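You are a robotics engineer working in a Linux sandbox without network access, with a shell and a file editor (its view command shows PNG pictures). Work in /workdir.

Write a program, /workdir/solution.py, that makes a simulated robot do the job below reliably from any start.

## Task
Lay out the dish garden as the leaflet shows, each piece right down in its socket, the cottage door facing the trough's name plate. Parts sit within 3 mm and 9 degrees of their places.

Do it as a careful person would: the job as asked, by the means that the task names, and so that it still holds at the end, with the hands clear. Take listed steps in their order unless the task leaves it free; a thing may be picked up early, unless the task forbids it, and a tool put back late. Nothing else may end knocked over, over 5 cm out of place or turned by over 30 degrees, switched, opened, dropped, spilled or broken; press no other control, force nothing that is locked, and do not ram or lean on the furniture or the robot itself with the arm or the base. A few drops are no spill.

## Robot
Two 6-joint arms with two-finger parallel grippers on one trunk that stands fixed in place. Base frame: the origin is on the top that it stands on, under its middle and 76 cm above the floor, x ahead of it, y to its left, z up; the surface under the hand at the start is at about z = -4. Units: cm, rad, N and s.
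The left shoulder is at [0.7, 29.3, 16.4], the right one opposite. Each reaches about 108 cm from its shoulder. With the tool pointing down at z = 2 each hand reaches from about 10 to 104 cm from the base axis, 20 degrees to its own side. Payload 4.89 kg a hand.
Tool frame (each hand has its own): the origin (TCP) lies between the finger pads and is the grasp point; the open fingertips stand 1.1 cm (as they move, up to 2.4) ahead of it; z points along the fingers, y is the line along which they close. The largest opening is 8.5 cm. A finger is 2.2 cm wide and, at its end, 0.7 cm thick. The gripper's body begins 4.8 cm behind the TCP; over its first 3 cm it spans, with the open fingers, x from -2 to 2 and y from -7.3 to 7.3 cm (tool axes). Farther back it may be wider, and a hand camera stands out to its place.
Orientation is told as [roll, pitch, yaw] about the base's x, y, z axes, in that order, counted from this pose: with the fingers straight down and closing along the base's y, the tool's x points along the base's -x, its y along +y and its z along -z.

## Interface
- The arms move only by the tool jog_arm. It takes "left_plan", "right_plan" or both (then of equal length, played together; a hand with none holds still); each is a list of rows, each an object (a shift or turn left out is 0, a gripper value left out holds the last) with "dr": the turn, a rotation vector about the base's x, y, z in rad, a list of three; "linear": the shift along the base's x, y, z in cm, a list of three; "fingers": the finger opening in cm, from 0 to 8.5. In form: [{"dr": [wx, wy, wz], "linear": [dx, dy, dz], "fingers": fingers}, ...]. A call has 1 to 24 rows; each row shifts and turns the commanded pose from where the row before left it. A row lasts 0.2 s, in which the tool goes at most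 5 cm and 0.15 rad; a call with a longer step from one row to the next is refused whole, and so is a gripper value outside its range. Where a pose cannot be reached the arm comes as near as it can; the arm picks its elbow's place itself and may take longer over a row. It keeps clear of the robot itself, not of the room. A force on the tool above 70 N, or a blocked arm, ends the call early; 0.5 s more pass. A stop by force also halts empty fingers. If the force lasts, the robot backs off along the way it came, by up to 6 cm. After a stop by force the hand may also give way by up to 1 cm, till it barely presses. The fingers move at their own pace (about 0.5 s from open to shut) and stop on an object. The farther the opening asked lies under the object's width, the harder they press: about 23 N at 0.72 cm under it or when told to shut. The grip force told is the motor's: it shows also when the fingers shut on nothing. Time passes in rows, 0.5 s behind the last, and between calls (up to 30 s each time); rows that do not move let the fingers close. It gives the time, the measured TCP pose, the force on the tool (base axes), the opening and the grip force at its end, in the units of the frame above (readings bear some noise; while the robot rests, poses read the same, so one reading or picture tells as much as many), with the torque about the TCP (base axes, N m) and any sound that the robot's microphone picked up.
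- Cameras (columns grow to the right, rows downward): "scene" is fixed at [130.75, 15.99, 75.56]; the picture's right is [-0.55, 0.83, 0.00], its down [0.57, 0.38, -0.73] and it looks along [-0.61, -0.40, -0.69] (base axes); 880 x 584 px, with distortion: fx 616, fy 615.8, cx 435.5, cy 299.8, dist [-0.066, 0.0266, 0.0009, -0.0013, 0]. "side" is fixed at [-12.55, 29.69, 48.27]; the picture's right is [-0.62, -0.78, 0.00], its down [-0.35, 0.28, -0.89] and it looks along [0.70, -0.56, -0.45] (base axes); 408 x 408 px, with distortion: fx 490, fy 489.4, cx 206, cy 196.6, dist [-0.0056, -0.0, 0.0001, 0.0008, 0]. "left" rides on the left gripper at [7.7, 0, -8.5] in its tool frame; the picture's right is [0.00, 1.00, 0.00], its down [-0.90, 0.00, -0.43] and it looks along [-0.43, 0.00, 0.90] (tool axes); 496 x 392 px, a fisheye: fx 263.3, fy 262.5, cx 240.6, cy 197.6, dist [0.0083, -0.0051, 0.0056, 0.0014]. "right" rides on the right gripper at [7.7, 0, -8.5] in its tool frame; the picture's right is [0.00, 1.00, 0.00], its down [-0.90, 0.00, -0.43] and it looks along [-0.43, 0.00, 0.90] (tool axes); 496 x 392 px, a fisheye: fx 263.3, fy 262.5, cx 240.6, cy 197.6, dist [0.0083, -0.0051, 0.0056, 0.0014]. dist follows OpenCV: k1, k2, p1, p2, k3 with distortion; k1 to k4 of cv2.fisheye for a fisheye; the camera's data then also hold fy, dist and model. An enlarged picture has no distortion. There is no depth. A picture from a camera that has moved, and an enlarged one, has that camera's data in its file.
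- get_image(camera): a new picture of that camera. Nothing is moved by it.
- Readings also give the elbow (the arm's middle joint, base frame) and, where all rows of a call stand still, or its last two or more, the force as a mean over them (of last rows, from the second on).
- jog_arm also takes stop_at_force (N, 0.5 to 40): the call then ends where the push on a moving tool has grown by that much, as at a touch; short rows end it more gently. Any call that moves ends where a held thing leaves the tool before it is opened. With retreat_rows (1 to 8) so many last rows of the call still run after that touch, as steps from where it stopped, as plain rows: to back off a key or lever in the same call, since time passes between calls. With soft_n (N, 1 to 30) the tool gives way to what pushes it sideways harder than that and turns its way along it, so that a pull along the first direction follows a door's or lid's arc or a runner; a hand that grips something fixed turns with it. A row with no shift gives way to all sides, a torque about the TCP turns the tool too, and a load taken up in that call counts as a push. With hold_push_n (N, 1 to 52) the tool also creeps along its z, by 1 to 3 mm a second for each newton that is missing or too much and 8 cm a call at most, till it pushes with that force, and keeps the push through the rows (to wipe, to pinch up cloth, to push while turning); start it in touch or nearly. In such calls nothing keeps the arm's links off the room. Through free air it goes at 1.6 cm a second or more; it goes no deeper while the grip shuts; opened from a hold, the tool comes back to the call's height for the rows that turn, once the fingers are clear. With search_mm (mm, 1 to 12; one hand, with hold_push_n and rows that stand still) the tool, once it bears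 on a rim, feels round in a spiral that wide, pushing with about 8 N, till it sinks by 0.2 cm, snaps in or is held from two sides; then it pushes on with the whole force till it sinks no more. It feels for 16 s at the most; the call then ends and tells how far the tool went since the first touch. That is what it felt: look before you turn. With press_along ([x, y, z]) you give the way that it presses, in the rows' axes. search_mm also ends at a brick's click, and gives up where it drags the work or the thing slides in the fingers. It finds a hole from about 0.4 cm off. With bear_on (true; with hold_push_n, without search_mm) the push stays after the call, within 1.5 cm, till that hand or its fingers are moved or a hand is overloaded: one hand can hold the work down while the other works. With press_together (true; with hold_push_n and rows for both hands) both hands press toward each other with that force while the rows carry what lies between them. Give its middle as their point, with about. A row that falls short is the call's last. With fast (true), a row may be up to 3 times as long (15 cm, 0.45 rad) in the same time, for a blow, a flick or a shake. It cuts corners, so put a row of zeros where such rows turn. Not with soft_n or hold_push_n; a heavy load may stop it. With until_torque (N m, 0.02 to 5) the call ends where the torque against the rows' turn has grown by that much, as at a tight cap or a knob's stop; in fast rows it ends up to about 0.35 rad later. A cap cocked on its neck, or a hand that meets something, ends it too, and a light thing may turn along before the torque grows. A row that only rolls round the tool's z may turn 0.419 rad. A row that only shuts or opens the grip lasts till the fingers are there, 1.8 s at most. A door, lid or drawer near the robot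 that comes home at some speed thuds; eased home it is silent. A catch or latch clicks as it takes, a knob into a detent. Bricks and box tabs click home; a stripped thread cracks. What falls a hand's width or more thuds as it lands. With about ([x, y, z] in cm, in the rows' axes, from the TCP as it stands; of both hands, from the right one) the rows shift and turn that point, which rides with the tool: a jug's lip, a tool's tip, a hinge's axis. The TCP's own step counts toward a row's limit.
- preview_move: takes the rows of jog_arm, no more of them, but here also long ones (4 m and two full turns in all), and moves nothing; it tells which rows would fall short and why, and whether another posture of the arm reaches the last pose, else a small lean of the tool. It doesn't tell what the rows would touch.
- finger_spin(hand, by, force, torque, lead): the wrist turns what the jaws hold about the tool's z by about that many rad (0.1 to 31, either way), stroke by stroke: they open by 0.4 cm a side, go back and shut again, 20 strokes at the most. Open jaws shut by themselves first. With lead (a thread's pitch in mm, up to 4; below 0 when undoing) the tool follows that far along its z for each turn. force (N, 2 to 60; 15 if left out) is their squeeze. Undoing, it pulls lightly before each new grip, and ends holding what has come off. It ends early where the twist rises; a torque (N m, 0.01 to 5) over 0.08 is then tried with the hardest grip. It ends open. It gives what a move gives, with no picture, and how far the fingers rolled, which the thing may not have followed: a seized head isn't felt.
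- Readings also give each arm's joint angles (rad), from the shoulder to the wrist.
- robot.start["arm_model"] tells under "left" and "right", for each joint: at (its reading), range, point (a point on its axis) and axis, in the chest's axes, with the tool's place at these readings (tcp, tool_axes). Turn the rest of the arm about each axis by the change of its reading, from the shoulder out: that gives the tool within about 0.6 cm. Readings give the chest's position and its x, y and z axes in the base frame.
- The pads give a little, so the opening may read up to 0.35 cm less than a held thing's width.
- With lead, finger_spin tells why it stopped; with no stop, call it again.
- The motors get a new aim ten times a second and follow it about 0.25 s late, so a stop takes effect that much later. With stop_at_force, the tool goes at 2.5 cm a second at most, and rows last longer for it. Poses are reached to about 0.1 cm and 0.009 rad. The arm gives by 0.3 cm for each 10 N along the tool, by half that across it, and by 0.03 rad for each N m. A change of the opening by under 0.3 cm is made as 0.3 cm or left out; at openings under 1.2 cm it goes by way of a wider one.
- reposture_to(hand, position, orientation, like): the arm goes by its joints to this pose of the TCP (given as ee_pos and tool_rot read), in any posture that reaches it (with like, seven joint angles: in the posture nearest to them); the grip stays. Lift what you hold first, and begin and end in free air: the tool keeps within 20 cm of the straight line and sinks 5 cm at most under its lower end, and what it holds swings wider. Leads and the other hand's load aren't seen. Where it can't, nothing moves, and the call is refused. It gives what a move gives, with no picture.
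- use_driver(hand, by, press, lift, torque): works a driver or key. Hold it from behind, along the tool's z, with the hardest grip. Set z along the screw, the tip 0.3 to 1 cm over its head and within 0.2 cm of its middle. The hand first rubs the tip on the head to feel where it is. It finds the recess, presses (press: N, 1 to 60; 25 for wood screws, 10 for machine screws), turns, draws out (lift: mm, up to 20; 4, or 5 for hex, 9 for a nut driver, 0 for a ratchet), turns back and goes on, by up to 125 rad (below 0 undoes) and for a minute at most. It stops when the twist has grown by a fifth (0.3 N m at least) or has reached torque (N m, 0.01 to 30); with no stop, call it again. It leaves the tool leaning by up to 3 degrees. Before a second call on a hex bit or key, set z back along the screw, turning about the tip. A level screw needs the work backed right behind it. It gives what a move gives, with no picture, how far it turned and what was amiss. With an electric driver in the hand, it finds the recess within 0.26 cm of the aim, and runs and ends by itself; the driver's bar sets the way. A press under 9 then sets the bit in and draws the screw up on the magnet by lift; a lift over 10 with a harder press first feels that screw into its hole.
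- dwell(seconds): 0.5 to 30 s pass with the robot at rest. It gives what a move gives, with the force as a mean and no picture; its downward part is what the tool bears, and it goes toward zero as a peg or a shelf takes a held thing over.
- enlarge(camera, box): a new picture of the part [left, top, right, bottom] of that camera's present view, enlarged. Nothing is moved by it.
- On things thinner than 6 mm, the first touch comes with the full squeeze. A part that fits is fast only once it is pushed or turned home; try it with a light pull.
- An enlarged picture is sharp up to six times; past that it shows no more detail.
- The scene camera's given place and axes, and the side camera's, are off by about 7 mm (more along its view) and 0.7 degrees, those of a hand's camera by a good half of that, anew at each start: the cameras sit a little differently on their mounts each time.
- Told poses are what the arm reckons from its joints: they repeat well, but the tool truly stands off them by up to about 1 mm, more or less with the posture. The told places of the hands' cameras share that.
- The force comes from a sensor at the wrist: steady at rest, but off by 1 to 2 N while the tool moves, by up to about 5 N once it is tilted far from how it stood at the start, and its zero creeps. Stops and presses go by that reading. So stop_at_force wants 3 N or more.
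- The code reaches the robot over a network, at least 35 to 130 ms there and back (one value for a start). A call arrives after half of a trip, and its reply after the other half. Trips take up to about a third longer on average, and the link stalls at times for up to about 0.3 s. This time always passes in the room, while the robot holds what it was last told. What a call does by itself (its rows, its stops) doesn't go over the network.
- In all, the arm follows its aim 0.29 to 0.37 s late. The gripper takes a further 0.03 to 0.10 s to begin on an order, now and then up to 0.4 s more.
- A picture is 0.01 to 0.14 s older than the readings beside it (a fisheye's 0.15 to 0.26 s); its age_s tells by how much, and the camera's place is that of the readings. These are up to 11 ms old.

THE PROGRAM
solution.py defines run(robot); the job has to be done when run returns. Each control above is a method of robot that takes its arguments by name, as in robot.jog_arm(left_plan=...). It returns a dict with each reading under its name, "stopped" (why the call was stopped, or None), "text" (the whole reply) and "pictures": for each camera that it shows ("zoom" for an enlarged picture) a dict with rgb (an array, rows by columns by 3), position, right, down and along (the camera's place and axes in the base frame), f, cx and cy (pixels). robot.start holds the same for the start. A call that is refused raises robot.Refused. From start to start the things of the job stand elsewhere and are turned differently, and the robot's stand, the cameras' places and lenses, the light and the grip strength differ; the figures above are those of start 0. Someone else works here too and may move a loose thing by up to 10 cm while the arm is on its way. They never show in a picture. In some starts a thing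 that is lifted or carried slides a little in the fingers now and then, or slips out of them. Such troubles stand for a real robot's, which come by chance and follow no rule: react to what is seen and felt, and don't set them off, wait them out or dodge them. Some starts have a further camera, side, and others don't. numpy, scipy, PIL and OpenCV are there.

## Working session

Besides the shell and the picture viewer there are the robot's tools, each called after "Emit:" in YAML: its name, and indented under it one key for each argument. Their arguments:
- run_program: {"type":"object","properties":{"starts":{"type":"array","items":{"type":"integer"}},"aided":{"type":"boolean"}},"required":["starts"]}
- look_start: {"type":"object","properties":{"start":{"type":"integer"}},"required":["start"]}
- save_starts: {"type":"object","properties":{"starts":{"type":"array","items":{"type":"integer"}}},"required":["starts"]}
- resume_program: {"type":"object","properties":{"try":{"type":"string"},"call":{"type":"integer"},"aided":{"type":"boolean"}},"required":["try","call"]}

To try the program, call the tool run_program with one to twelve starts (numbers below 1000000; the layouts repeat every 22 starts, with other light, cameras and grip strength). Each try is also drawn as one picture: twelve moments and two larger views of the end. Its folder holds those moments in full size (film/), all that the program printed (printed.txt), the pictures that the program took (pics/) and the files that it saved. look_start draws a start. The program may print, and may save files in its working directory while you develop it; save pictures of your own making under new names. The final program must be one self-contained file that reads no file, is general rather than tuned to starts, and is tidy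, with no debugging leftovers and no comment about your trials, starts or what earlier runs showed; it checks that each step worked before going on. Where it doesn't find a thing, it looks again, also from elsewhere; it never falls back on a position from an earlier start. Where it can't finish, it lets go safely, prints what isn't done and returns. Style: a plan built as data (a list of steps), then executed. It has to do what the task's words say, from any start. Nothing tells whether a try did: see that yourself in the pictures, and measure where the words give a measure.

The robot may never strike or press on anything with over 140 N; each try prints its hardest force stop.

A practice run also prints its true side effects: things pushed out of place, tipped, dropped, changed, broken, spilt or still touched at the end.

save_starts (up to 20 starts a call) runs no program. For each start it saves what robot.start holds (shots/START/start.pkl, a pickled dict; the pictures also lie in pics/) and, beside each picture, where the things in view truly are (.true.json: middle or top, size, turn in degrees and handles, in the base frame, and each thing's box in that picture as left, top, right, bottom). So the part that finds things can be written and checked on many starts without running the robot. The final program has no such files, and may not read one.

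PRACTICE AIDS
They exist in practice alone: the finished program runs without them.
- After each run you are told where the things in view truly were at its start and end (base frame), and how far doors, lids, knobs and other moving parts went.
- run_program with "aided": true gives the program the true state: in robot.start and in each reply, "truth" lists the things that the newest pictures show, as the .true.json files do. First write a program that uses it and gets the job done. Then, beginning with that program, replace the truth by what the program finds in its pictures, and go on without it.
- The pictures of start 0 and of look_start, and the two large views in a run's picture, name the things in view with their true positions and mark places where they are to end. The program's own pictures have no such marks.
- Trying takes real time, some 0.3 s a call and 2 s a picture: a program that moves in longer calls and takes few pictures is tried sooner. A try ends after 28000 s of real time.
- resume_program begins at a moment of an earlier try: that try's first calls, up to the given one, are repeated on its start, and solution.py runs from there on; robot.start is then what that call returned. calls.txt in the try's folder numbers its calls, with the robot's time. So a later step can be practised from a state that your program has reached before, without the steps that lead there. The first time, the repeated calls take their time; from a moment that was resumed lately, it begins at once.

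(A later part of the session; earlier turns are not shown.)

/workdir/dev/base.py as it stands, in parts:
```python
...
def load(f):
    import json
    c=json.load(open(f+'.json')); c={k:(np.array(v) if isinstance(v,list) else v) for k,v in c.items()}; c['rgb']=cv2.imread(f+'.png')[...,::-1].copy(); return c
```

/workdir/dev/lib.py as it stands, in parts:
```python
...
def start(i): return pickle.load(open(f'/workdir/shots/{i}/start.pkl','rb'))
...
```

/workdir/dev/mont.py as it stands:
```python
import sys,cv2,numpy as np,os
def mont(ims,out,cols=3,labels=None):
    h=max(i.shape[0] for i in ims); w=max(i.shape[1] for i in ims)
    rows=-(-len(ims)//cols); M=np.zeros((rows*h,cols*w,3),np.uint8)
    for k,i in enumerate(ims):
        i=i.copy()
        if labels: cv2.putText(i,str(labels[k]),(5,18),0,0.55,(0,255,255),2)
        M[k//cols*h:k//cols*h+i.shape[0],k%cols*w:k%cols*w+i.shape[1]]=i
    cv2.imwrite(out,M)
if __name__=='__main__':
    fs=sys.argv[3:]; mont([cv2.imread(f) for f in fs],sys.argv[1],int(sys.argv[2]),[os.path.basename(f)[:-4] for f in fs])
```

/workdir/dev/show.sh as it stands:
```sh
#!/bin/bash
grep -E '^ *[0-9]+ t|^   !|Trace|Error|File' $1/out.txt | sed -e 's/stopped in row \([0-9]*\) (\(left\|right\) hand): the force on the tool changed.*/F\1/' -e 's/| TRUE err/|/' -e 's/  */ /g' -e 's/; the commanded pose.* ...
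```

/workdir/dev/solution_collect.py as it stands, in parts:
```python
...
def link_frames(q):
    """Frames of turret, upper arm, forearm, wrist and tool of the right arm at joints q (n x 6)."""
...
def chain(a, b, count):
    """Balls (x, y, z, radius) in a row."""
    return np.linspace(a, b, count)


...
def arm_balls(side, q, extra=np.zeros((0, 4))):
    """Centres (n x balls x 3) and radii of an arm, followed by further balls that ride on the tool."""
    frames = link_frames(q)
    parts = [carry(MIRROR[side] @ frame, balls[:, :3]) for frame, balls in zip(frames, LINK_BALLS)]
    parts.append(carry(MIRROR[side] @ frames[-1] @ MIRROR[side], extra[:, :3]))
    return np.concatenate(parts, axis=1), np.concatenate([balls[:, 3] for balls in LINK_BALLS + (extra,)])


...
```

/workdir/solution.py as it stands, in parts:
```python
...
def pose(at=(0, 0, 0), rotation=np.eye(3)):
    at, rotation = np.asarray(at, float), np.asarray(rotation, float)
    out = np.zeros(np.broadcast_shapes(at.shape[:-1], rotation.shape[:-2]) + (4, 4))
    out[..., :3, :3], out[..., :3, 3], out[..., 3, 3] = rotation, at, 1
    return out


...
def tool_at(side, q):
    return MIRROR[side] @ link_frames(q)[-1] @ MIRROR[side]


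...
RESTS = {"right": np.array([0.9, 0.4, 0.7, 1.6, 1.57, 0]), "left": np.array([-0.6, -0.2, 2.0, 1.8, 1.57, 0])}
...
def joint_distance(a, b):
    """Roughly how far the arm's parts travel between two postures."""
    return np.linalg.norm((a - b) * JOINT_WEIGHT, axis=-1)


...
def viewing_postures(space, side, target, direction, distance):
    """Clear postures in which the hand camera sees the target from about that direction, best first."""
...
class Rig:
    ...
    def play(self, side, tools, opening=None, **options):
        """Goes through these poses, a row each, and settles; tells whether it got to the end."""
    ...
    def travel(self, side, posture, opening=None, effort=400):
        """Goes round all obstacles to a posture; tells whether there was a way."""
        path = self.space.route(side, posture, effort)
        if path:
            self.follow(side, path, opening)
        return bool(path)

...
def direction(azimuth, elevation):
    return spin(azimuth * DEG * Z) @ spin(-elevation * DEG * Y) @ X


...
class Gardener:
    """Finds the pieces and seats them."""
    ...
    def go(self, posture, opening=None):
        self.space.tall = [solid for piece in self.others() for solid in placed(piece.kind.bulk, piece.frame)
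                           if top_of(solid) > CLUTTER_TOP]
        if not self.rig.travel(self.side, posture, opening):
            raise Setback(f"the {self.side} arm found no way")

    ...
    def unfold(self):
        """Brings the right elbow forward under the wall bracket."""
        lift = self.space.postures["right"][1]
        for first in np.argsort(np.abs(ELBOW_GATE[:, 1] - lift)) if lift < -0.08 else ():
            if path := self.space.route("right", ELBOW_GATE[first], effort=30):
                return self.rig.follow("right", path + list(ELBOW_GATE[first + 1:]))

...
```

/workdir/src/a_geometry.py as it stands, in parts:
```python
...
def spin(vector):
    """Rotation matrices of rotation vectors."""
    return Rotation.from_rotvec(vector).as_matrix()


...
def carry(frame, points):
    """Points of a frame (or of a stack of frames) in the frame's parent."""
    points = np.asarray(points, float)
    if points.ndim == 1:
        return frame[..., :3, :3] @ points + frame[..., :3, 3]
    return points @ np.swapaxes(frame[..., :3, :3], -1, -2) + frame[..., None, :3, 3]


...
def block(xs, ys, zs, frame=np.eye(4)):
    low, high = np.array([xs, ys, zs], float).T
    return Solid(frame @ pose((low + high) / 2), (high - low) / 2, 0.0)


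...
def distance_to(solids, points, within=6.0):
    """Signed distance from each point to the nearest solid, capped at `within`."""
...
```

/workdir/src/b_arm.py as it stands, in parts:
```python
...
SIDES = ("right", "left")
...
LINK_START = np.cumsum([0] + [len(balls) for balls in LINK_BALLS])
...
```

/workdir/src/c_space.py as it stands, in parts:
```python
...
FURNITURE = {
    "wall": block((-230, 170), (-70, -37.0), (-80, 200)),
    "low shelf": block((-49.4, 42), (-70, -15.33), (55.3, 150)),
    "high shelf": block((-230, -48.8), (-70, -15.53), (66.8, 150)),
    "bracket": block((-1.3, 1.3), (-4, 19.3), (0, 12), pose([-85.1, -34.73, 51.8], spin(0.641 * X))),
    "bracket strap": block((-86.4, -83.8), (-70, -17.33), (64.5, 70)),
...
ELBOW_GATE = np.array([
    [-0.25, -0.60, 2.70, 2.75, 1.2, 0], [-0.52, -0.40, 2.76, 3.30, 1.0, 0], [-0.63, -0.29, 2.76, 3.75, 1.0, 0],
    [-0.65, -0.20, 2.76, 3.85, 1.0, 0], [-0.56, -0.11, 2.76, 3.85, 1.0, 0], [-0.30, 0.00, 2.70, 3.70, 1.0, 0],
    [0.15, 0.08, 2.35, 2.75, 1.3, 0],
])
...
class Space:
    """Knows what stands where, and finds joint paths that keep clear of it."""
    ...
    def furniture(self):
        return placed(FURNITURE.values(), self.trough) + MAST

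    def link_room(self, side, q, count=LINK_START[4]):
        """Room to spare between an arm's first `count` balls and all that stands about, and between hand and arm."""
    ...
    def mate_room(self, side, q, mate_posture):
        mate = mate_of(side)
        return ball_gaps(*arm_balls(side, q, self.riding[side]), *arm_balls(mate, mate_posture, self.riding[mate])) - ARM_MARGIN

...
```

View /workdir/v/a.jpg

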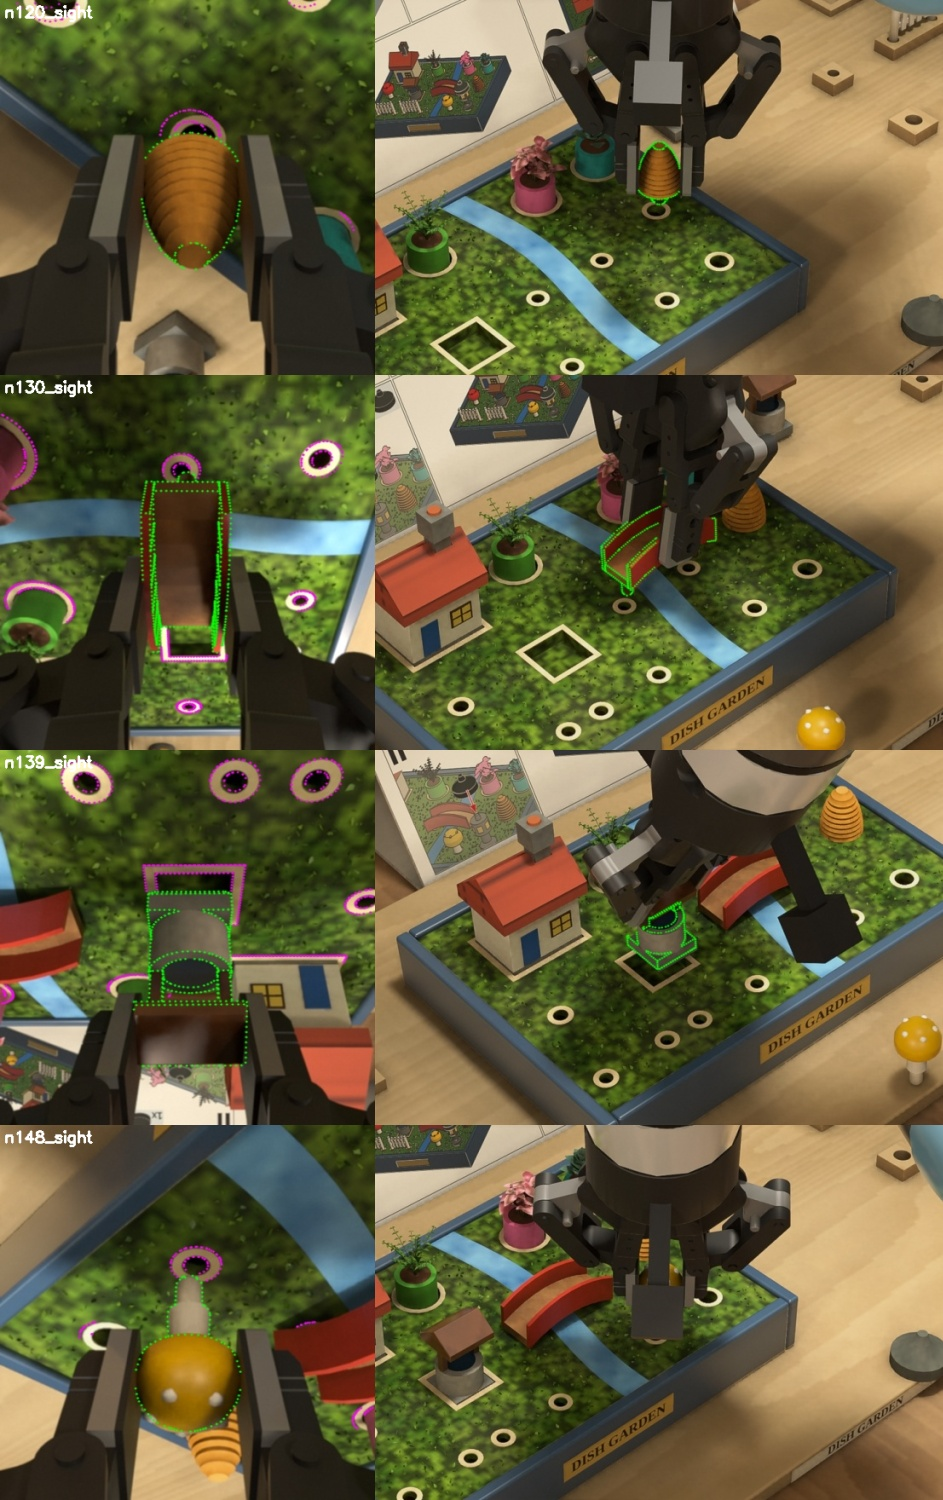

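View /workdir/v/b.jpg

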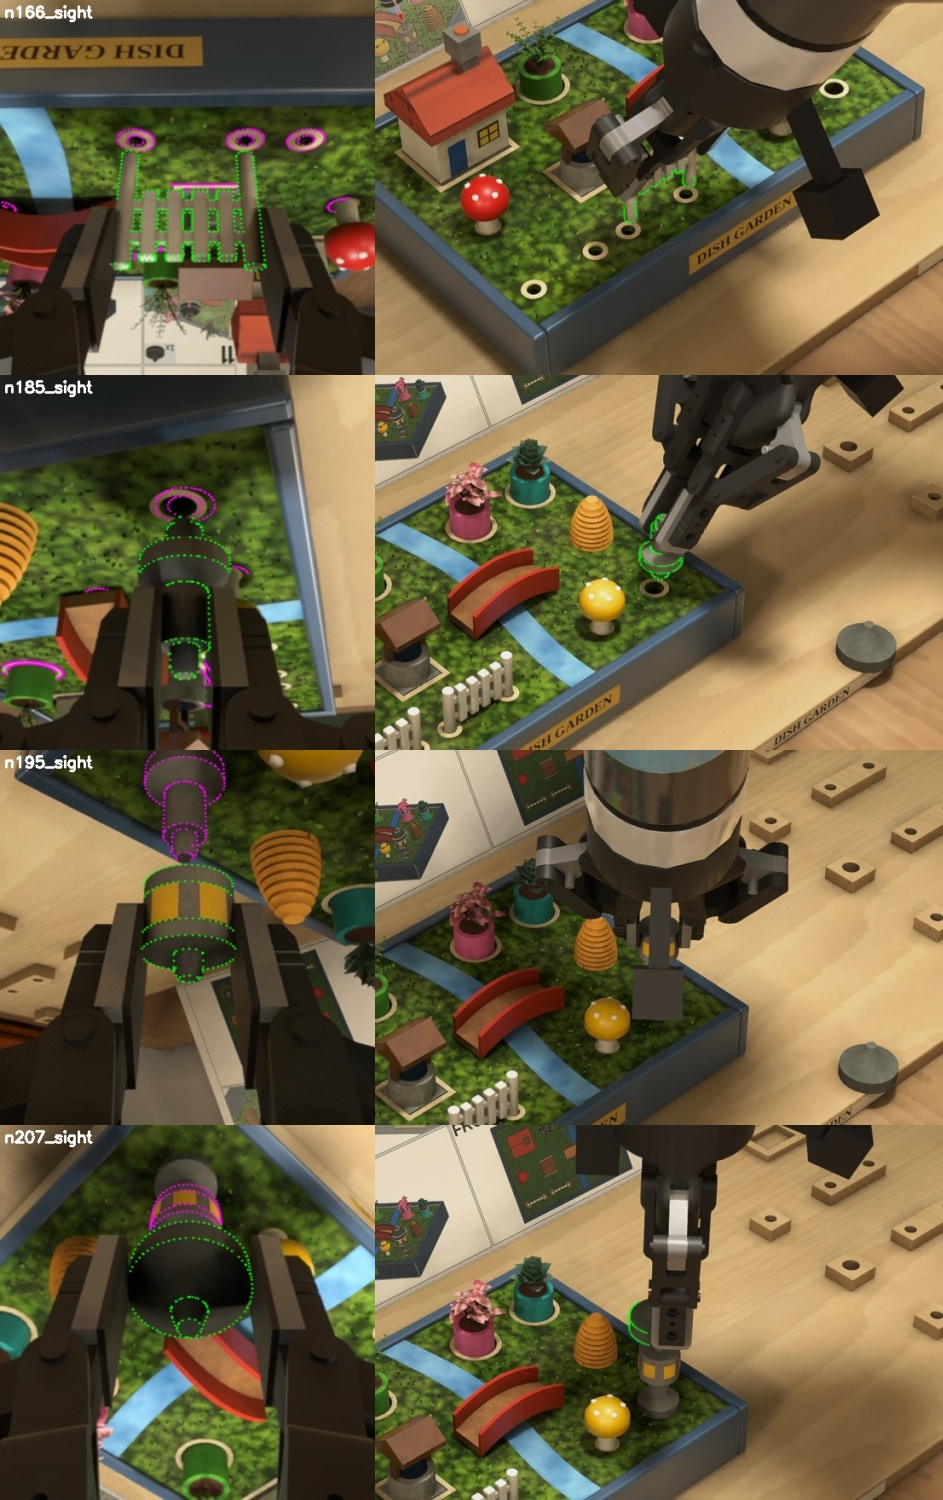

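```bash
cd /workdir && cat dev/lib.py | head -60; sed -n '255,272p' runs/013_start6/calls.txt | cut -c1-250; dev/show.sh runs/013_start6 | grep -E '^ ?(90|92|99|101) t'
cat > dev/t30.py <<'E'
exec(open('/workdir/dev/lib.py').read())
import pickle
for n in ('n091_confirm','n100_confirm'):
    d=pickle.load(open(f'runs/013_start6/{n}.pkl','rb'))
    s=d['state']; q=np.delete(s['right_joint angles'],2); print(q, s['right_ee_pos'], s['right_elbow'], s['left_joint angles'], s['left_ee_pos'])
    sp=Space(d['trough']); sp.postures={k:np.delete(s[k+'_joint angles'],2) for k in SIDES}
    c,r=arm_balls('right',q,sp.riding['right']); c=c[0]
    names=list(FURNITURE)+['mast','mast2']
    for nm,so in zip(names,sp.furniture()):
        g=distance_to([so],c,30.)-r
        g[:LINK_START[1]]=99
        if g.min()<6: print(nm,g.min().round(2),g.argmin(),c[g.argmin()],LINK_START)
    print('room',sp.link_room('right',q[None]),sp.mate_room('right',q[None],sp.postures['left']))
    D=np.linalg.norm(c[:,None]-c[None],axis=-1)-r[:,None]-r[None]
    f=slice(LINK_START[2],LINK_START[3])
    for k in range(5):
        e=LINK_START[k+1] if k<4 else None
        print(k,D[f,LINK_START[k]:e].min().round(2))
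E
python dev/t30.py
```

```text
import glob,os,sys
os.environ.setdefault('OPENBLAS_NUM_THREADS','1')
for _f in sorted(glob.glob('/workdir/src/[a-z]_*.py')): exec(compile(open(_f).read(),_f,'exec'))
import pickle,json,time
sys.path.insert(0,'/workdir/dev')
from mont import mont
np.set_printoptions(precision=2,suppress=True,linewidth=160)
def start(i): return pickle.load(open(f'/workdir/shots/{i}/start.pkl','rb'))
def truth(i):
    T={}
    for f in glob.glob(f'/workdir/shots/{i}/pics/000_*.true.json'):
        for th in json.load(open(f))['things']: T[(th['name'],tuple(th['centre']))]=th
    return list(T.values())
def stand(i):
    f=[t['centre'] for t in truth(i) if t['name']=='picket fence']; f=np.mean(f,0); return np.round(f[:2]-[40.5,-20.95])
def logs(runs=(0,17,3,21,14,5),tag='012'):
    out=[]
    for i in runs:
        for e in pickle.load(open(f'/workdir/runs/{tag}_start{i}/log.pkl','rb')): e['start']=i; out.append(e)
    return out
def draw(view,items,scale=1,reach=None):
    im=cv2.resize(view.rgb[...,::-1],None,fx=scale,fy=scale,interpolation=cv2.INTER_AREA if scale<1 else cv2.INTER_CUBIC).copy()
    for sh,fr in items:
        e=visible_edges(sh,fr,view,0.08)
        for p in e.pixels: cv2.circle(im,tuple(np.round(((p+.5)*scale-.5)*8).astype(int)),6,(0,255,0),-1,cv2.LINE_AA,3)
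    return im
TNAME={'plug echeveria':'echeveria','plug nerve plant':'nerve plant','plug fern':'fern','cottage':'cottage','cottage roof':'cottage roof','cottage chimney':'chimney','straw beehive':'beehive','garden bridge':'bridge','wishing well':'well','red':'red toadstool','yellow':'yellow toadstool','picket fence':'fence','lantern post':'lantern post','lantern firebox':'firebox','lantern roof':'lantern roof'}

O=np.array([79.8,-19.275,0])
def undist(cam,p,zoom=1):
    K=np.array([[p['f'],0,p['cx']-.5],[0,p.get('fy',p['f']),p['cy']-.5],[0,0,1]]); K2=K.copy(); K2[1,1]=K[0,0]
    im=cv2.undistort(np.ascontiguousarray(p['rgb']),K,np.array(p['dist'],float),None,K2); q=dict(p); q['rgb']=im; return View.of(cam,q)
def blockers_of(state,cam):
    out=[]
    for h in SIDES:
        T=pose(state[h+'_ee_pos'],Rotation.from_euler('xyz',state[h+'_tool_rot']).as_matrix()@TOOL_DOWN)
        out+=arm_blockers(h,np.delete(state[h+'_joint angles'],2),T,state[h+'_opening'],h==cam)
    return out
def kname(t): return TNAME.get(t['name'],'toadstool')
def new_pieces(): return [Piece(k) for k in KINDS.values()]+[Piece(KINDS['fence'])]
def compare(p,T):
    """error of piece against the truth list"""
    if p.frame is None: return None
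    c=[t for t in T if kname(t)==p.kind.name or (kname(t)=='toadstool' and 'toadstool' in p.kind.name)]
    t=min(c,key=lambda t:np.linalg.norm(t['centre']-p.middle)); mid=carry(p.frame,[0,0,t['size'][2]/2])
    dy=(yaw_of(p.frame)/DEG-t['yaw']-180); per=360/max(p.kind.repeats,1); dy=(dy+per/2)%per-per/2 if p.kind.repeats and t['tilt']<30 else 0
    return mid-t['centre'],tilt_of(p.frame)/DEG,t['tilt'],dy
def logviews(i,cal):
    T,c=cal[i]; cams={n:Camera(n,.2 if n=='scene' else .06,*c[n]) for n in c}; L=logs([i])
    for e in L: e['view']=View.of(cams[e['cam']],e['pic'],blockers_of(e['state'],e['cam'])+[(s,T) for s in SCREENS])
    return T,L
def note(*a,**k): pass
255 508.4 s jog_arm
256 510.1 s jog_arm
257 511.3 s jog_arm
258 512.8 s jog_arm
259 512.9 s enlarge
260 513.0 s enlarge
261 520.0 s jog_arm
262 522.0 s jog_arm
263 522.1 s enlarge
264 522.2 s enlarge
265 524.1 s jog_arm
266 528.6 s jog_arm
267 529.7 s jog_arm
268 531.0 s jog_arm
269 532.7 s jog_arm
270 534.4 s jog_arm
271 539.9 s jog_arm
272 541.8 s jog_arm
 90 t451 c233 move bridge right seat w6.20 cost 1.9 tilts 20/20 cam low tip-foot [-0. -0. 2.2] 
 92 t470 c239 move bridge right seat w6.20 cost 1.6 tilts 20/20 cam low tip-foot [-0. 0. 2.2] 
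 99 t513 c260 move well right seat w3.00 cost 1.8 tilts 30/30 cam low tip-foot [0. 0.7 3.14] 
101 t522 c264 move well right seat w3.00 cost 1.6 tilts 40/40 cam low tip-foot [0. 0.58 3.66] 
[ 0.63  0.11  2.12  1.91  1.45 -2.77] [26.55, -6.8, 8.46] [9.38, -38.6, 58.6] [-0.6, -0.199, 0.0, 1.997, 1.796, 1.566, 0.002] [46.42, 53.26, 24.99]
high shelf 2.25 13 [  5.14 -32.74  58.64] [ 0  3 16 30 35 41]
bracket 5.65 13 [  5.14 -32.74  58.64] [ 0  3 16 30 35 41]
bracket strap 5.31 14 [  2.79 -29.5   58.64] [ 0  3 16 30 35 41]
things behind the robot 1.58 5 [ -3.4  -29.05  16.41] [ 0  3 16 30 35 41]
room [0.88] [20.62]
0 23.5
1 -4.8
2 -11.8
3 -5.1
4 3.75
[ 0.25 -0.08  2.29  1.69  1.7   2.92] [27.75, -25.69, 9.6] [2.71, -42.09, 58.8] [-0.6, -0.199, 0.0, 1.997, 1.796, 1.566, 0.002] [46.43, 53.26, 24.99]
high shelf 1.82 13 [  0.83 -35.07  58.78] [ 0  3 16 30 35 41]
bracket 0.92 16 [  2.66 -42.14  58.78] [ 0  3 16 30 35 41]
bracket strap 1.45 13 [  0.83 -35.07  58.78] [ 0  3 16 30 35 41]
room [0.22] [36.81]
0 19.71
1 -4.8
2 -11.8
3 -5.1
4 3.77
```

View /workdir/runs/013_start6/film.png

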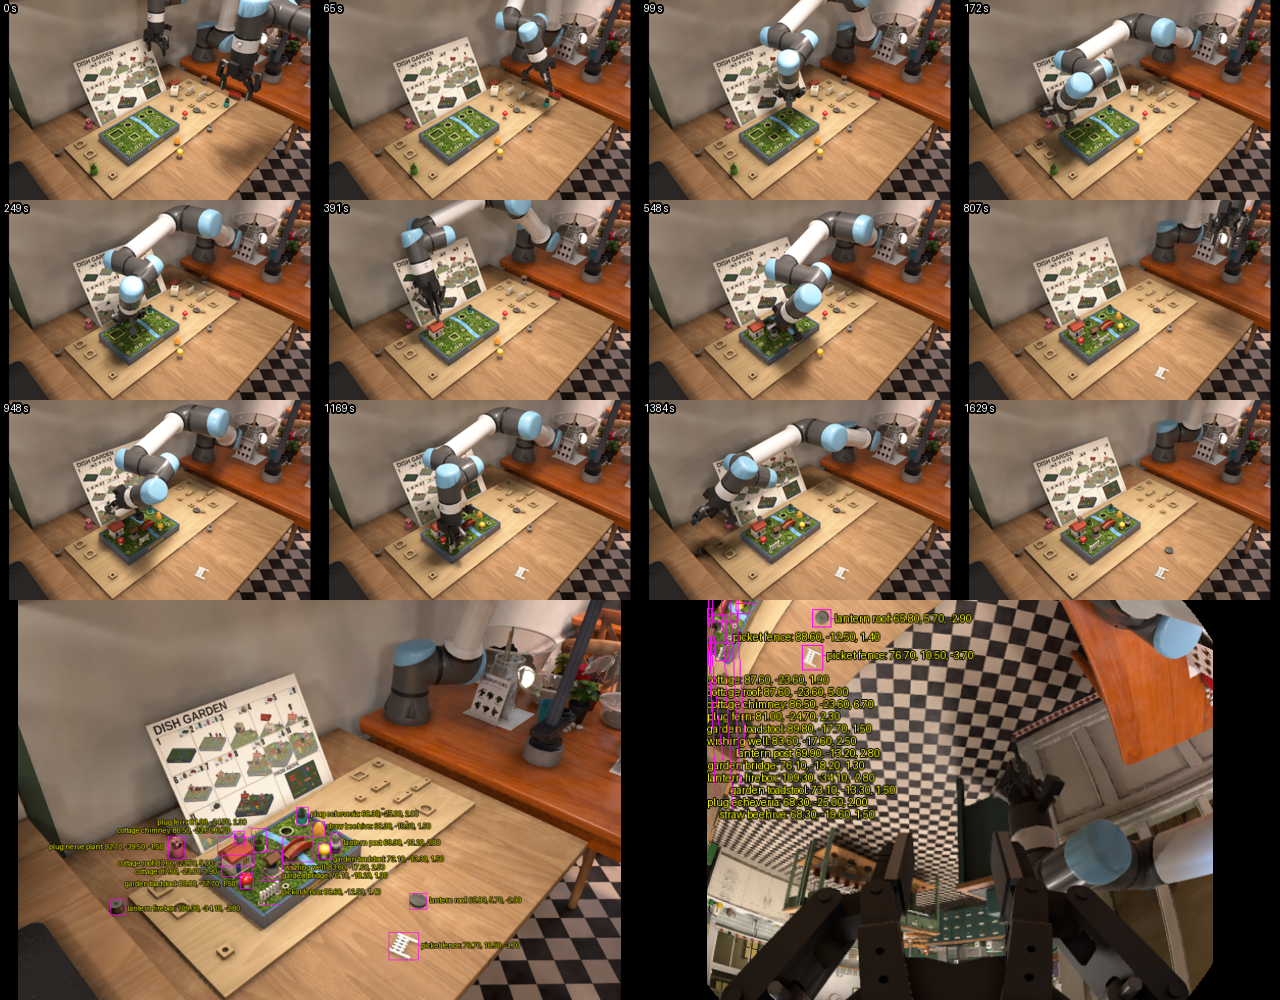

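```bash
cd /workdir && cp -r src snap/src_02 && cat > dev/exp1.py <<'E'


def note(*a, **k): pass
def run(robot):
    out = open('out.txt', 'w')
    g = Gardener(robot); rig = g.rig; sp = g.space
    sp.trough[:] = pose([79.8, -19.275, 0])
    g.go(RESTS['left']); g.side = 'right'; g.unfold()
    def to(q):
        q0 = sp.postures['right']
        n = 2 + int(joint_distance(q0, q) / 3)
        rig.play('right', tool_at('right', np.linspace(q0, q, n)[1:]))
        return {k: v for k, v in rig.reading.items() if 'leant' in k}
    g.go(np.array([0.25, 0.05, 2.2, 1.69, 1.7, 0]))
    for spot, sight in (([2, -42, 60], (60, -5)), ([2, -42, 60], (35, -15))):
        for p in islice(viewing_postures(sp, 'left', np.array(spot, float), direction(*sight), 45), 3):
            if rig.travel('left', p):
                break
    eye = True
    for pan, bend in ((0.25, 2.21), (0.5, 2.21), (0.8, 2.21), (0.0, 2.21), (-0.3, 2.21), (-0.6, 2.4)):
        to(np.array([pan, 0.04, bend - 0.04, 1.69, 1.7, 0]))
        for lift in np.arange(0.01, -0.3, -0.015):
            q = np.array([pan, lift, bend - lift, 1.69, 1.7, 0])
            hit = to(q)
            if hit or rig.reading['stopped']:
                c, r = arm_balls('right', sp.postures['right'])
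                gaps = {n: round(float((distance_to([s], c[0], 30.) - r)[3:].min()), 2) for n, s in zip(FURNITURE, sp.furniture()) if 'shelf' in n or 'brack' in n or 'wall' in n}
                print(pan, round(lift, 3), hit, rig.reading['stopped'], rig.reading['right_joint angles'], rig.reading['right_elbow'], gaps, file=out, flush=True)
                if pan in (0.25, 0.5):
                    robot.get_image(camera='left')
                break
        else:
            print(pan, 'none', file=out, flush=True)
        to(np.array([pan, 0.04, bend - 0.04, 1.69, 1.7, 0]))
E
cat > dev/mk.sh <<'E'
#!/bin/bash
cd /workdir; (for f in src/[a-z]_*.py; do cat $f; echo; echo; done; cat $1) > solution.py; python -m py_compile solution.py
E
chmod +x dev/mk.sh; dev/mk.sh dev/exp1.py
```

```text
(no output)
```

Emit:
run_program:
  starts: [6]

```text
start 6: the program ran to its end; ended at 75 s after 47 calls; force stops 0; side effects: none; picture: runs/014_start6/film.png
truly, at the start (base frame, cm): cottage middle [47.2, -29.6, -0.7], turned -144.0 degrees; cottage roof middle [39.1, -37.7, -2.3], turned 2.0 degrees; cottage chimney middle [58.4, -21.1, -1.1], turned 57.0 degrees; plug fern middle [104.6, -16.2, 0.1], turned 62.0 degrees; garden toadstool middle [58.3, -13.4, -0.7], turned -104.0 degrees; picket fence middle [40.5, -24.5, -0.8], turned 180.0 degrees; wishing well middle [25.7, -26.8, -1.3], turned 117.0 degrees; plug nerve plant middle [92.1, -39.5, -1.5], turned -48.0 degrees; lantern post middle [55.9, -1.1, -1.8], turned -114.0 degrees; picket fence middle [40.5, -17.4, -0.8], turned 180.0 degrees; garden bridge middle [25.9, -6.9, -2.1], turned 104.0 degrees; lantern firebox middle [109.3, -34.1, -2.8], turned 4.0 degrees; garden toadstool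 middle [76.6, -0.4, -1.9], turned 46.0 degrees; plug echeveria middle [36.8, -5.3, -0.2], turned 23.0 degrees; lantern roof middle [50.0, -13.0, -1.7], turned -131.0 degrees; straw beehive middle [72.8, -5.2, -0.8], turned -57.0 degrees
truly, at the end (base frame, cm): cottage middle [47.2, -29.6, -0.7], turned -144.0 degrees; cottage roof middle [39.1, -37.7, -2.3], turned 2.0 degrees; cottage chimney middle [58.4, -21.1, -1.1], turned 57.0 degrees; plug fern middle [104.6, -16.2, 0.1], turned 62.0 degrees; garden toadstool middle [58.3, -13.4, -0.7], turned -104.0 degrees; picket fence middle [40.5, -24.5, -0.8], turned 180.0 degrees; wishing well middle [25.7, -26.8, -1.3], turned 117.0 degrees; plug nerve plant middle [92.1, -39.5, -1.5], turned -48.0 degrees; lantern post middle [55.9, -1.1, -1.8], turned -114.0 degrees; picket fence middle [40.5, -17.4, -0.8], turned 180.0 degrees; garden bridge middle [25.9, -6.9, -2.1], turned 104.0 degrees; lantern firebox middle [109.3, -34.1, -2.8], turned 4.0 degrees; garden toadstool middle [76.6, -0.4, -1.9], turned 46.0 degrees; plug echeveria middle [36.8, -5.3, -0.2], turned 23.0 degrees; lantern roof middle [50.0, -13.0, -1.7], turned -131.0 degrees; straw beehive middle [72.8, -5.2, -0.8], turned -57.0 degrees
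```

```bash
cd /workdir; cat runs/014_start6/out.txt; ls runs/014_start6/pics
```

```text
0.25 -0.095 {'the right forearm leant on something, up to 58 N': ''} stopped in row 2 (right hand): the arm was blocked (forearm on something outside); the commanded pose is now the measured one [0.251, -0.077, 0.0, 2.293, 1.691, 1.702, 0.002] [2.7, -42.1, 58.8] {'wall': 8.24, 'low shelf': 9.43, 'high shelf': 1.82, 'bracket': 0.93, 'bracket strap': 1.45}
0.5 -0.08 {'the right forearm leant on something, up to 78 N': ''} stopped in row 2 (right hand): the arm was blocked (forearm on something outside); the commanded pose is now the measured one [0.487, -0.042, 0.0, 2.269, 1.7, 1.703, -0.012] [4.1, -42.2, 58.91] {'wall': 8.16, 'low shelf': 9.79, 'high shelf': 1.73, 'bracket': 0.82, 'bracket strap': 1.17}
0.8 -0.005 {'the right upper arm leant on something, up to 68 N': ''} stopped in row 2 (right hand): the arm was blocked (upper arm on something outside); the commanded pose is now the measured one [0.806, 0.04, 0.0, 2.201, 1.717, 1.696, 0.005] [6.7, -40.29, 58.91] {'wall': 10.09, 'low shelf': 11.45, 'high shelf': 1.72, 'bracket': 1.55, 'bracket strap': 1.22}
0.0 -0.11 {'the right forearm leant on something, up to 69 N': ''} stopped in row 2 (right hand): the arm was blocked (forearm on something outside); the commanded pose is now the measured one [0.0, -0.094, 0.0, 2.311, 1.688, 1.702, 0.003] [1.98, -41.31, 58.69] {'wall': 8.18, 'low shelf': 9.53, 'high shelf': 1.92, 'bracket': 0.45, 'bracket strap': 2.44}
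-0.3 0.01 {'the right forearm leant on something, up to 28 N': ''} None [-0.298, 0.009, 0.0, 2.201, 1.693, 1.7, 0.002] [6.59, -41.4, 58.89] {'wall': -1.1, 'low shelf': 6.85, 'high shelf': 1.7, 'bracket': 4.83, 'bracket strap': 6.06}
-0.6 0.01 {'the right forearm leant on something, up to 63 N': ''} stopped in row 3 (right hand): the arm was blocked (forearm on something outside); the commanded pose is now the measured one [-0.274, 0.037, 0.0, 2.192, 1.677, 1.676, 0.051] [7.72, -41.71, 58.89] {'wall': -0.57, 'low shelf': 6.42, 'high shelf': 1.72, 'bracket': 5.92, 'bracket strap': 7.08}
000_left.json
000_left.png
000_right.json
000_right.png
000_scene.json
000_scene.png
000_side.json
000_side.png
020_left.json
020_left.png
032_left.json
032_left.png
```

```bash
cd /workdir && python -c "
import cv2,numpy as np
a=[cv2.resize(cv2.imread(f'runs/014_start6/pics/{n}_left.png'),None,fx=1.5,fy=1.5,interpolation=cv2.INTER_CUBIC) for n in ('020','032')]
cv2.imwrite('v/a.jpg',np.hstack(a))"; ls v | head -80; ls runs
```

```text
a.jpg
a.png
b.jpg
b.png
c.png
leaf_a.png
leaf_b.png
m0.png
m12.png
m18.png
m6.png
map.png
s0.png
s17.png
s3.png
003_start0
004_start0
005_start0
005_start5
005_start8
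006_start0
006_start17
007_start0
008_start17
009_start0
010_start0
011_start0
012_start0
012_start14
012_start17
012_start21
012_start3
012_start5
013_start1
013_start6
014_start6
```

View /workdir/v/a.jpg

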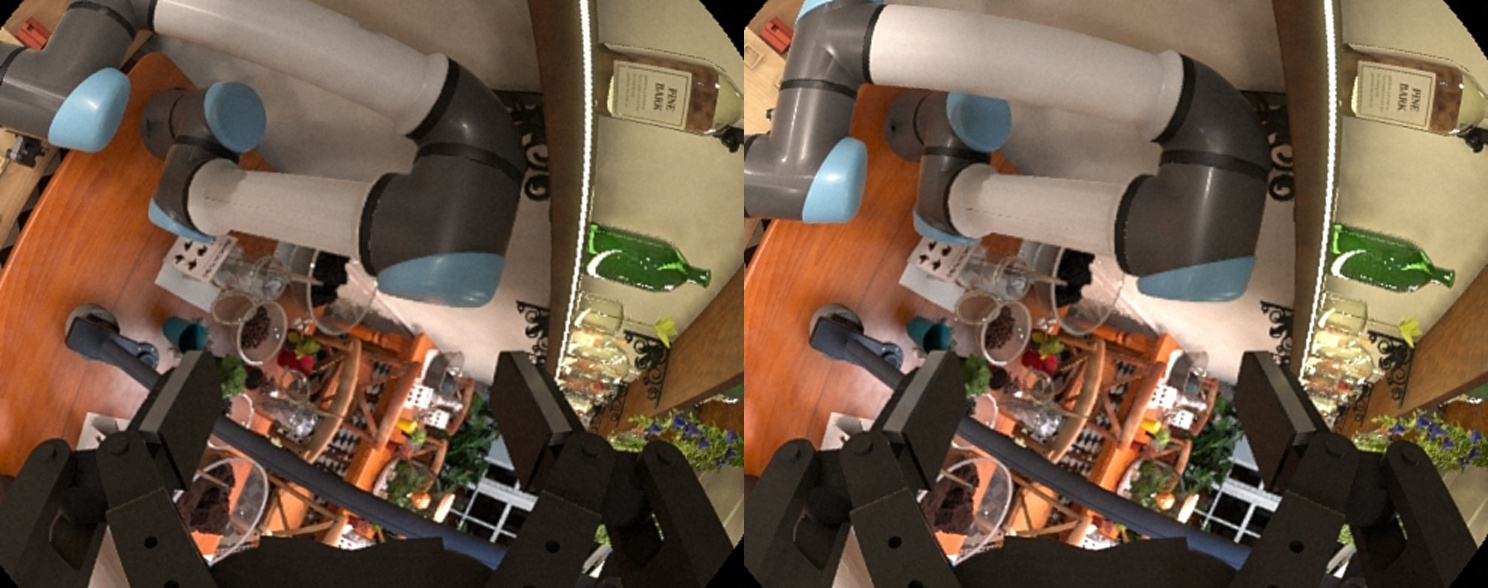

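```bash
cd /workdir && grep -l leant -r runs --include=*.txt; for f in $(grep -l leant -r runs --include=printed.txt); do echo == $f; grep -A1 leant $f | cut -c1-260 | head -30; done; ls dev; grep -l -i bracket dev/*
```

```text
runs/014_start6/out.txt
runs/008_start17/printed.txt
runs/006_start17/out.txt
runs/003_start0/printed.txt
runs/006_start0/out.txt
runs/011_start0/out.txt
runs/013_start6/out.txt
runs/007_start0/printed.txt
== runs/008_start17/printed.txt
{'stopped': 'stopped in row 2 (right hand): the arm was blocked (forearm on something outside); the commanded pose is now the measured one', 'right_ee_pos': [46.08, -10.38, 5.05], 'right_tool_rot': [0.365, 0.049, 0.101], 'right_force': [-0.1, 0.4, -0.9], 'righ
== runs/003_start0/printed.txt
{'stopped': 'stopped in row 4 (right hand): the arm was blocked (forearm on something outside); the commanded pose is now the measured one', 'clock': 1.9, 'left_ee_pos': [55.66, 6.83, 33.07], 'left_tool_rot': [0.0, -0.004, -0.002], 'left_force': [0.3, 0.0, 0.0
clock: 1.9
--
the right forearm leant on something, up to 223 N
chest position: [0.0, -0.02, 16.41]
--
{'stopped': None, 'clock': 3.7, 'left_ee_pos': [55.66, 6.85, 33.06], 'left_tool_rot': [0.0, -0.004, -0.002], 'left_force': [0.3, 0.2, 0.0], 'left_mean force': [0.15, 0.06, 0.05], 'left_moment': [-0.02, 0.04, 0.0], 'left_opening': 8.53, 'left_grasp_force': 0.1,
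clock: 3.7
--
the right forearm leant on something, up to 65 N
chest position: [0.0, -0.01, 16.41]
== runs/007_start0/printed.txt
{'stopped': 'stopped in row 6 (right hand): the arm was blocked (forearm on something outside); the commanded pose is now the measured one', 'right_ee_pos': [47.5, -29.15, 19.49], 'right_tool_rot': [0.544, -0.782, -0.351], 'right_force': [0.9, -0.1, -0.4], 'ri
base.py
boot.py
cal0.pkl
cal0.py
cal1.pkl
cal2.pkl
cal3.pkl
col0.pkl
col0.py
col1.py
col2.pkl
col2.py
collect.py
dims.pkl
exp1.py
fitdims.py
fitroom.py
fits.pkl
fittrough.py
fittrough2.py
lib.py
mk.sh
models.py
mont.py
moves_0.pkl
moves_11.pkl
o1.txt
o2.txt
p1.py
rests.pkl
rig0.py
show.py
show.sh
show2.py
solution_collect.py
stack.py
t1.py
t10.py
t11.py
t12.py
t13.py
t14.py
t15.py
t16.py
t17.py
t18.py
t19.py
t2.py
t20.py
t21.py
t22.py
t23.py
t24.py
t25.py
t26.py
t27.py
t3.py
t30.py
t4.py
t5.py
t6.py
t7.py
t8.py
t9.py
tail.py
dev/solution_collect.py
dev/t1.py
```

```bash
cd /workdir && for f in runs/003_start0/printed.txt runs/007_start0/printed.txt runs/008_start17/printed.txt runs/006_start17/out.txt runs/006_start0/out.txt runs/011_start0/out.txt; do echo == $f; grep leant $f | python3 -c "
import sys,re
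for l in sys.stdin:
    m=re.search(r\"right_joint angles': (\[[^]]*\])\",l); k=re.search(r'(the \w+ [a-z ]+ leant[^N]*N)',l)
    print(k and k.group(1), m.group(1) if m else l[:330].strip())
"; done; cat dev/t1.py | head -40
```

```text
== runs/003_start0/printed.txt
the right forearm leant on something, up to 223 N [0.065, -0.471, 0.0, 2.131, 1.66, 1.569, 0.07]
the right forearm leant on something, up to 223 N the right forearm leant on something, up to 223 N
the right forearm leant on something, up to 65 N [0.065, -0.471, 0.0, 2.131, 1.66, 1.569, 0.07]
the right forearm leant on something, up to 65 N the right forearm leant on something, up to 65 N
== runs/007_start0/printed.txt
the right forearm leant on something, up to 244 N [-0.33, -0.283, 0.0, 2.73, 3.238, 1.042, 0.017]
== runs/008_start17/printed.txt
the right forearm leant on something, up to 82 N [0.22, 0.255, 0.0, 2.183, 2.435, 1.204, 0.127]
== runs/006_start17/out.txt
the right forearm leant on something, up to 46 N STOP None ['the right forearm leant on something, up to 46 N']
the right forearm leant on something, up to 82 N STOP stopped in row 2 (right hand): the arm was blocked (forearm on something outside); the commanded pose is now the measured one ['the right forearm leant on something, up to 82 N']
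== runs/006_start0/out.txt
the right forearm leant on something, up to 244 N STOP stopped in row 6 (right hand): the arm was blocked (forearm on something outside); the commanded pose is now the measured one ['the right forearm leant on something, up to 244 N']
== runs/011_start0/out.txt
the right forearm leant on something, up to 64 N STOP stopped in row 3 (right hand): the arm was blocked (forearm on something outside); the commanded pose is now the measured one [('the right forearm leant on something, up to 64 N', '')] {'right': array([-0.74 , -0.192,  2.763,  3.871,  1.056,  0.026]), 'left': array([-0.297, -0.255,  2.119,  1.861,  1.574, -0.796])}
the right forearm leant on something, up to 75 N STOP stopped in row 3 (right hand): the arm was blocked (forearm on something outside); the commanded pose is now the measured one [('the right forearm leant on something, up to 75 N', '')] {'right': array([-4.420e-01, -2.040e-01,  2.759e+00,  3.848e+00,  1.005e+00,
the right forearm leant on something, up to 57 N STOP None [('the right forearm leant on something, up to 57 N', '')] {'right': array([-0.653, -0.201,  2.761,  3.848,  0.997,  0.   ]), 'left': array([-0.297, -0.255,  2.119,  1.861,  1.573, -0.796])}
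import sys; sys.path.insert(0,'dev'); from base import *
C={n:load(f'runs/004_start0/pics/{n}_left') for n in('004','007','010','014','017','020')}
def T(name,**k):
    P,e=tri([(C[n[1:]],(np.array(uv,float)+.5)/2-.5) for n,uv in k.items()]); print(name,np.round(P,1),[list(x) for x in e])
T('light FL bottom',c004=(310,523),c010=(545,384),c014=(186,366))
T('light FL top',c004=(312,540),c010=(543,399),c014=(186,381))
T('light FR bot',c004=(961,487),c014=(900,369))
T('light BL bot',c004=(354,489),c014=(228+0,360))
T('dark FR bot',c004=(312,627),c007=(488,637),c010=(521,493),c014=(191,473))
T('dark FR top',c004=(309,644),c007=(485,655),c010=(517,517),c014=(188,492))
T('dark BR bot',c004=(335,603),c010=(521,465),c014=(228,455))
T('bracket front',c004=(82,578),c010=(237,422),c014=(12,440))
T('bracket bottom',c010=(310,335),c014=(85,360))
T('bracket wall top',c004=(162,545),c010=(305,425),c014=(90,438))
T('lbracket bottom',c004=(432,466),c010=(625,376),c014=(331,346),c007=(603,486))
T('leaflet TL',c004=(751,256),c010=(918,234),c014=(648,137),c007=(918,331))
T('leaflet TR',c004=(456,246),c010=(682,170),c014=(355,136),c007=(672,275))
T('table BR',c004=(310,110),c007=(521,100),c014=(245,40))
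T('table BL',c004=(828,138),c014=(745,44))
T('orange corner',c004=(278,116),c007=(498,100),c014=(215,45))
T('counter back',c004=(852,204),c014=(772,112))
T('cam of right',c004=(175,335),c007=(428,318),c010=(461,150),c014=(85,189))
T('block of right',c004=(291,332),c007=(570,341),c010=(594,166))
```

```bash
cd /workdir && cat > dev/t31.py <<'E'
exec(open('/workdir/dev/lib.py').read())
C=np.array([[0.065,-0.471,2.131,1.66,1.569,0],[-0.33,-0.283,2.73,3.238,1.042,0],[-0.442,-0.204,2.759,3.848,1.005,0],
 [0.251,-0.077,2.293,1.69,1.7,0],[0.487,-0.042,2.269,1.7,1.7,0],[0.806,0.04,2.201,1.7,1.7,0],[0,-0.094,2.311,1.69,1.7,0]])
F=np.vstack([np.linspace(a,b,8) for a,b in zip(ELBOW_GATE,ELBOW_GATE[1:])]+[[[-0.74,-0.192,2.763,3.871,1.056,0]]])
S=[np.delete(start(i)['right_joint angles'],2) for i in (0,2,6,9,11,14,19)]; print(np.array(S))
F=np.vstack([F,S])
up=np.vstack([chain([0,13.8,20,5.2],[0,13.8,36,5.4],9),chain([0,9,42.5,5.8],[0,14,42.5,5.8],6)])
def fore(cut):
    a=np.linspace(0,np.pi/2,7)
    return np.vstack([np.c_[0*a,0.7+cut*(1-np.sin(a)),cut*(1-np.cos(a)),5.8-0.3*a],chain([0,0.7,cut,5.3],[0,0.7,20,4.6],10),chain([0,.7+cut,0,5.8],[0,7,0,5.8],4)])
def balls(q,cut):
    fr=link_frames(q); f=fore(cut)
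    return np.concatenate([carry(fr[1],up[:,:3]),carry(fr[2],f[:,:3])],1),np.r_[up[:,3],f[:,3]]
def gaps(sol,q,cut):
    c,r=balls(q,cut); g=distance_to(sol,c,30.)-r; return g.min(1),g.argmin(1)>=len(up)
def models(name,p):
    if name=='slab': return [block((p[0],p[1]),(-10,p[4]),(0,12),pose([0,-54,p[2]],spin(p[3]*X)))]
    if name=='box': return [block((p[0],p[1]),(-70,p[2]),(p[3],70))]
    if name=='two': return [block((p[0],p[1]),(-70,p[2]),(p[3],70)),block((p[0],p[1]),(-70,p[4]),(p[5],70))]
for name,p0 in (('slab',[-6.6,-4,51.8,.64,19.3]),('box',[-6.6,-4,-39,60]),('two',[-6.6,-4,-39,62,-44,57])):
  for cut in (0.01,3,6):
    best=None
    for k in range(6):
        r=np.random.default_rng(k); x0=np.array(p0,float)*(1+.03*r.normal(size=len(p0)))
        f=lambda p: np.r_[gaps(models(name,p),C,cut)[0],np.minimum(gaps(models(name,p),F,cut)[0],0),0.02*(p-p0)]
        s=least_squares(f,x0,diff_step=1e-3)
        if best is None or s.cost<best.cost: best=s
    print(name,cut,round(best.cost,2),best.x,*gaps(models(name,best.x),C,cut),'free',gaps(models(name,best.x),F,cut)[0].min().round(2))
E
python dev/t31.py
```

```text
[[ 0.09 -0.65  2.21  1.56  1.57  0.09]
 [ 0.11 -0.62  2.09  1.47  1.57  0.1 ]
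 [-0.21 -0.04  2.    1.95  1.57 -0.21]
 [-0.22  0.01  1.95  1.96  1.57 -0.22]
 [-0.09 -0.5   2.14  1.65  1.57 -0.09]
 [-0.27 -0.38  2.11  1.73  1.57 -0.27]
 [ 0.04 -0.7   2.19  1.48  1.57  0.04]]
slab 0.01 0.59 [-13.24  -2.91  55.88   0.43  20.21] [ 0.39 -0.19 -0.8   0.12  0.22  0.47 -0.21] [ True  True  True  True  True False  True] free 0.05
slab 3 0.06 [-9.61 -3.15 53.72  0.5  20.74] [ 0.01  0.06 -0.15 -0.11 -0.11  0.11  0.21] [ True  True  True  True False False  True] free 0.85
slab 6 0.36 [-0.89 -3.72 52.82  0.45 17.43] [ 0.04 -0.04  0.13 -0.31 -0.46  0.15  0.59] [ True  True  True  True  True False  True] free -0.09
box 0.01 2.7 [-13.27  -2.69 -41.22  60.99] [ 0.91 -0.49 -1.02 -0.37  0.13  1.67 -0.58] [ True  True  True  True  True  True  True] free -0.06
box 3 0.99 [-13.46  -3.36 -39.54  60.77] [ 0.69 -0.55 -0.54 -0.25 -0.12  0.9   0.08] [ True  True  True  True  True False  True] free 0.2
box 6 0.52 [-13.36  -3.26 -39.18  60.25] [ 0.36 -0.27  0.12 -0.33 -0.54  0.44  0.42] [ True  True  True  True  True False  True] free -0.21
two 0.01 0.05 [ -4.93  -3.24 -35.4   63.63 -43.21  58.32] [-0.01  0.03  0.01  0.2  -0.01  0.01 -0.21] [ True  True  True  True False False  True] free 0.34
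two 3 0.03 [ -5.23  -2.9  -35.2   63.88 -42.27  58.64] [-0.    0.   -0.01 -0.14 -0.01  0.01  0.14] [ True  True  True  True False False  True] free -0.01
two 6 0.27 [ -5.94  -2.22 -36.4   63.67 -41.55  58.88] [-0.01  0.29  0.26 -0.27 -0.21  0.05  0.25] [ True  True  True  True  True False  True] free -0.43
```

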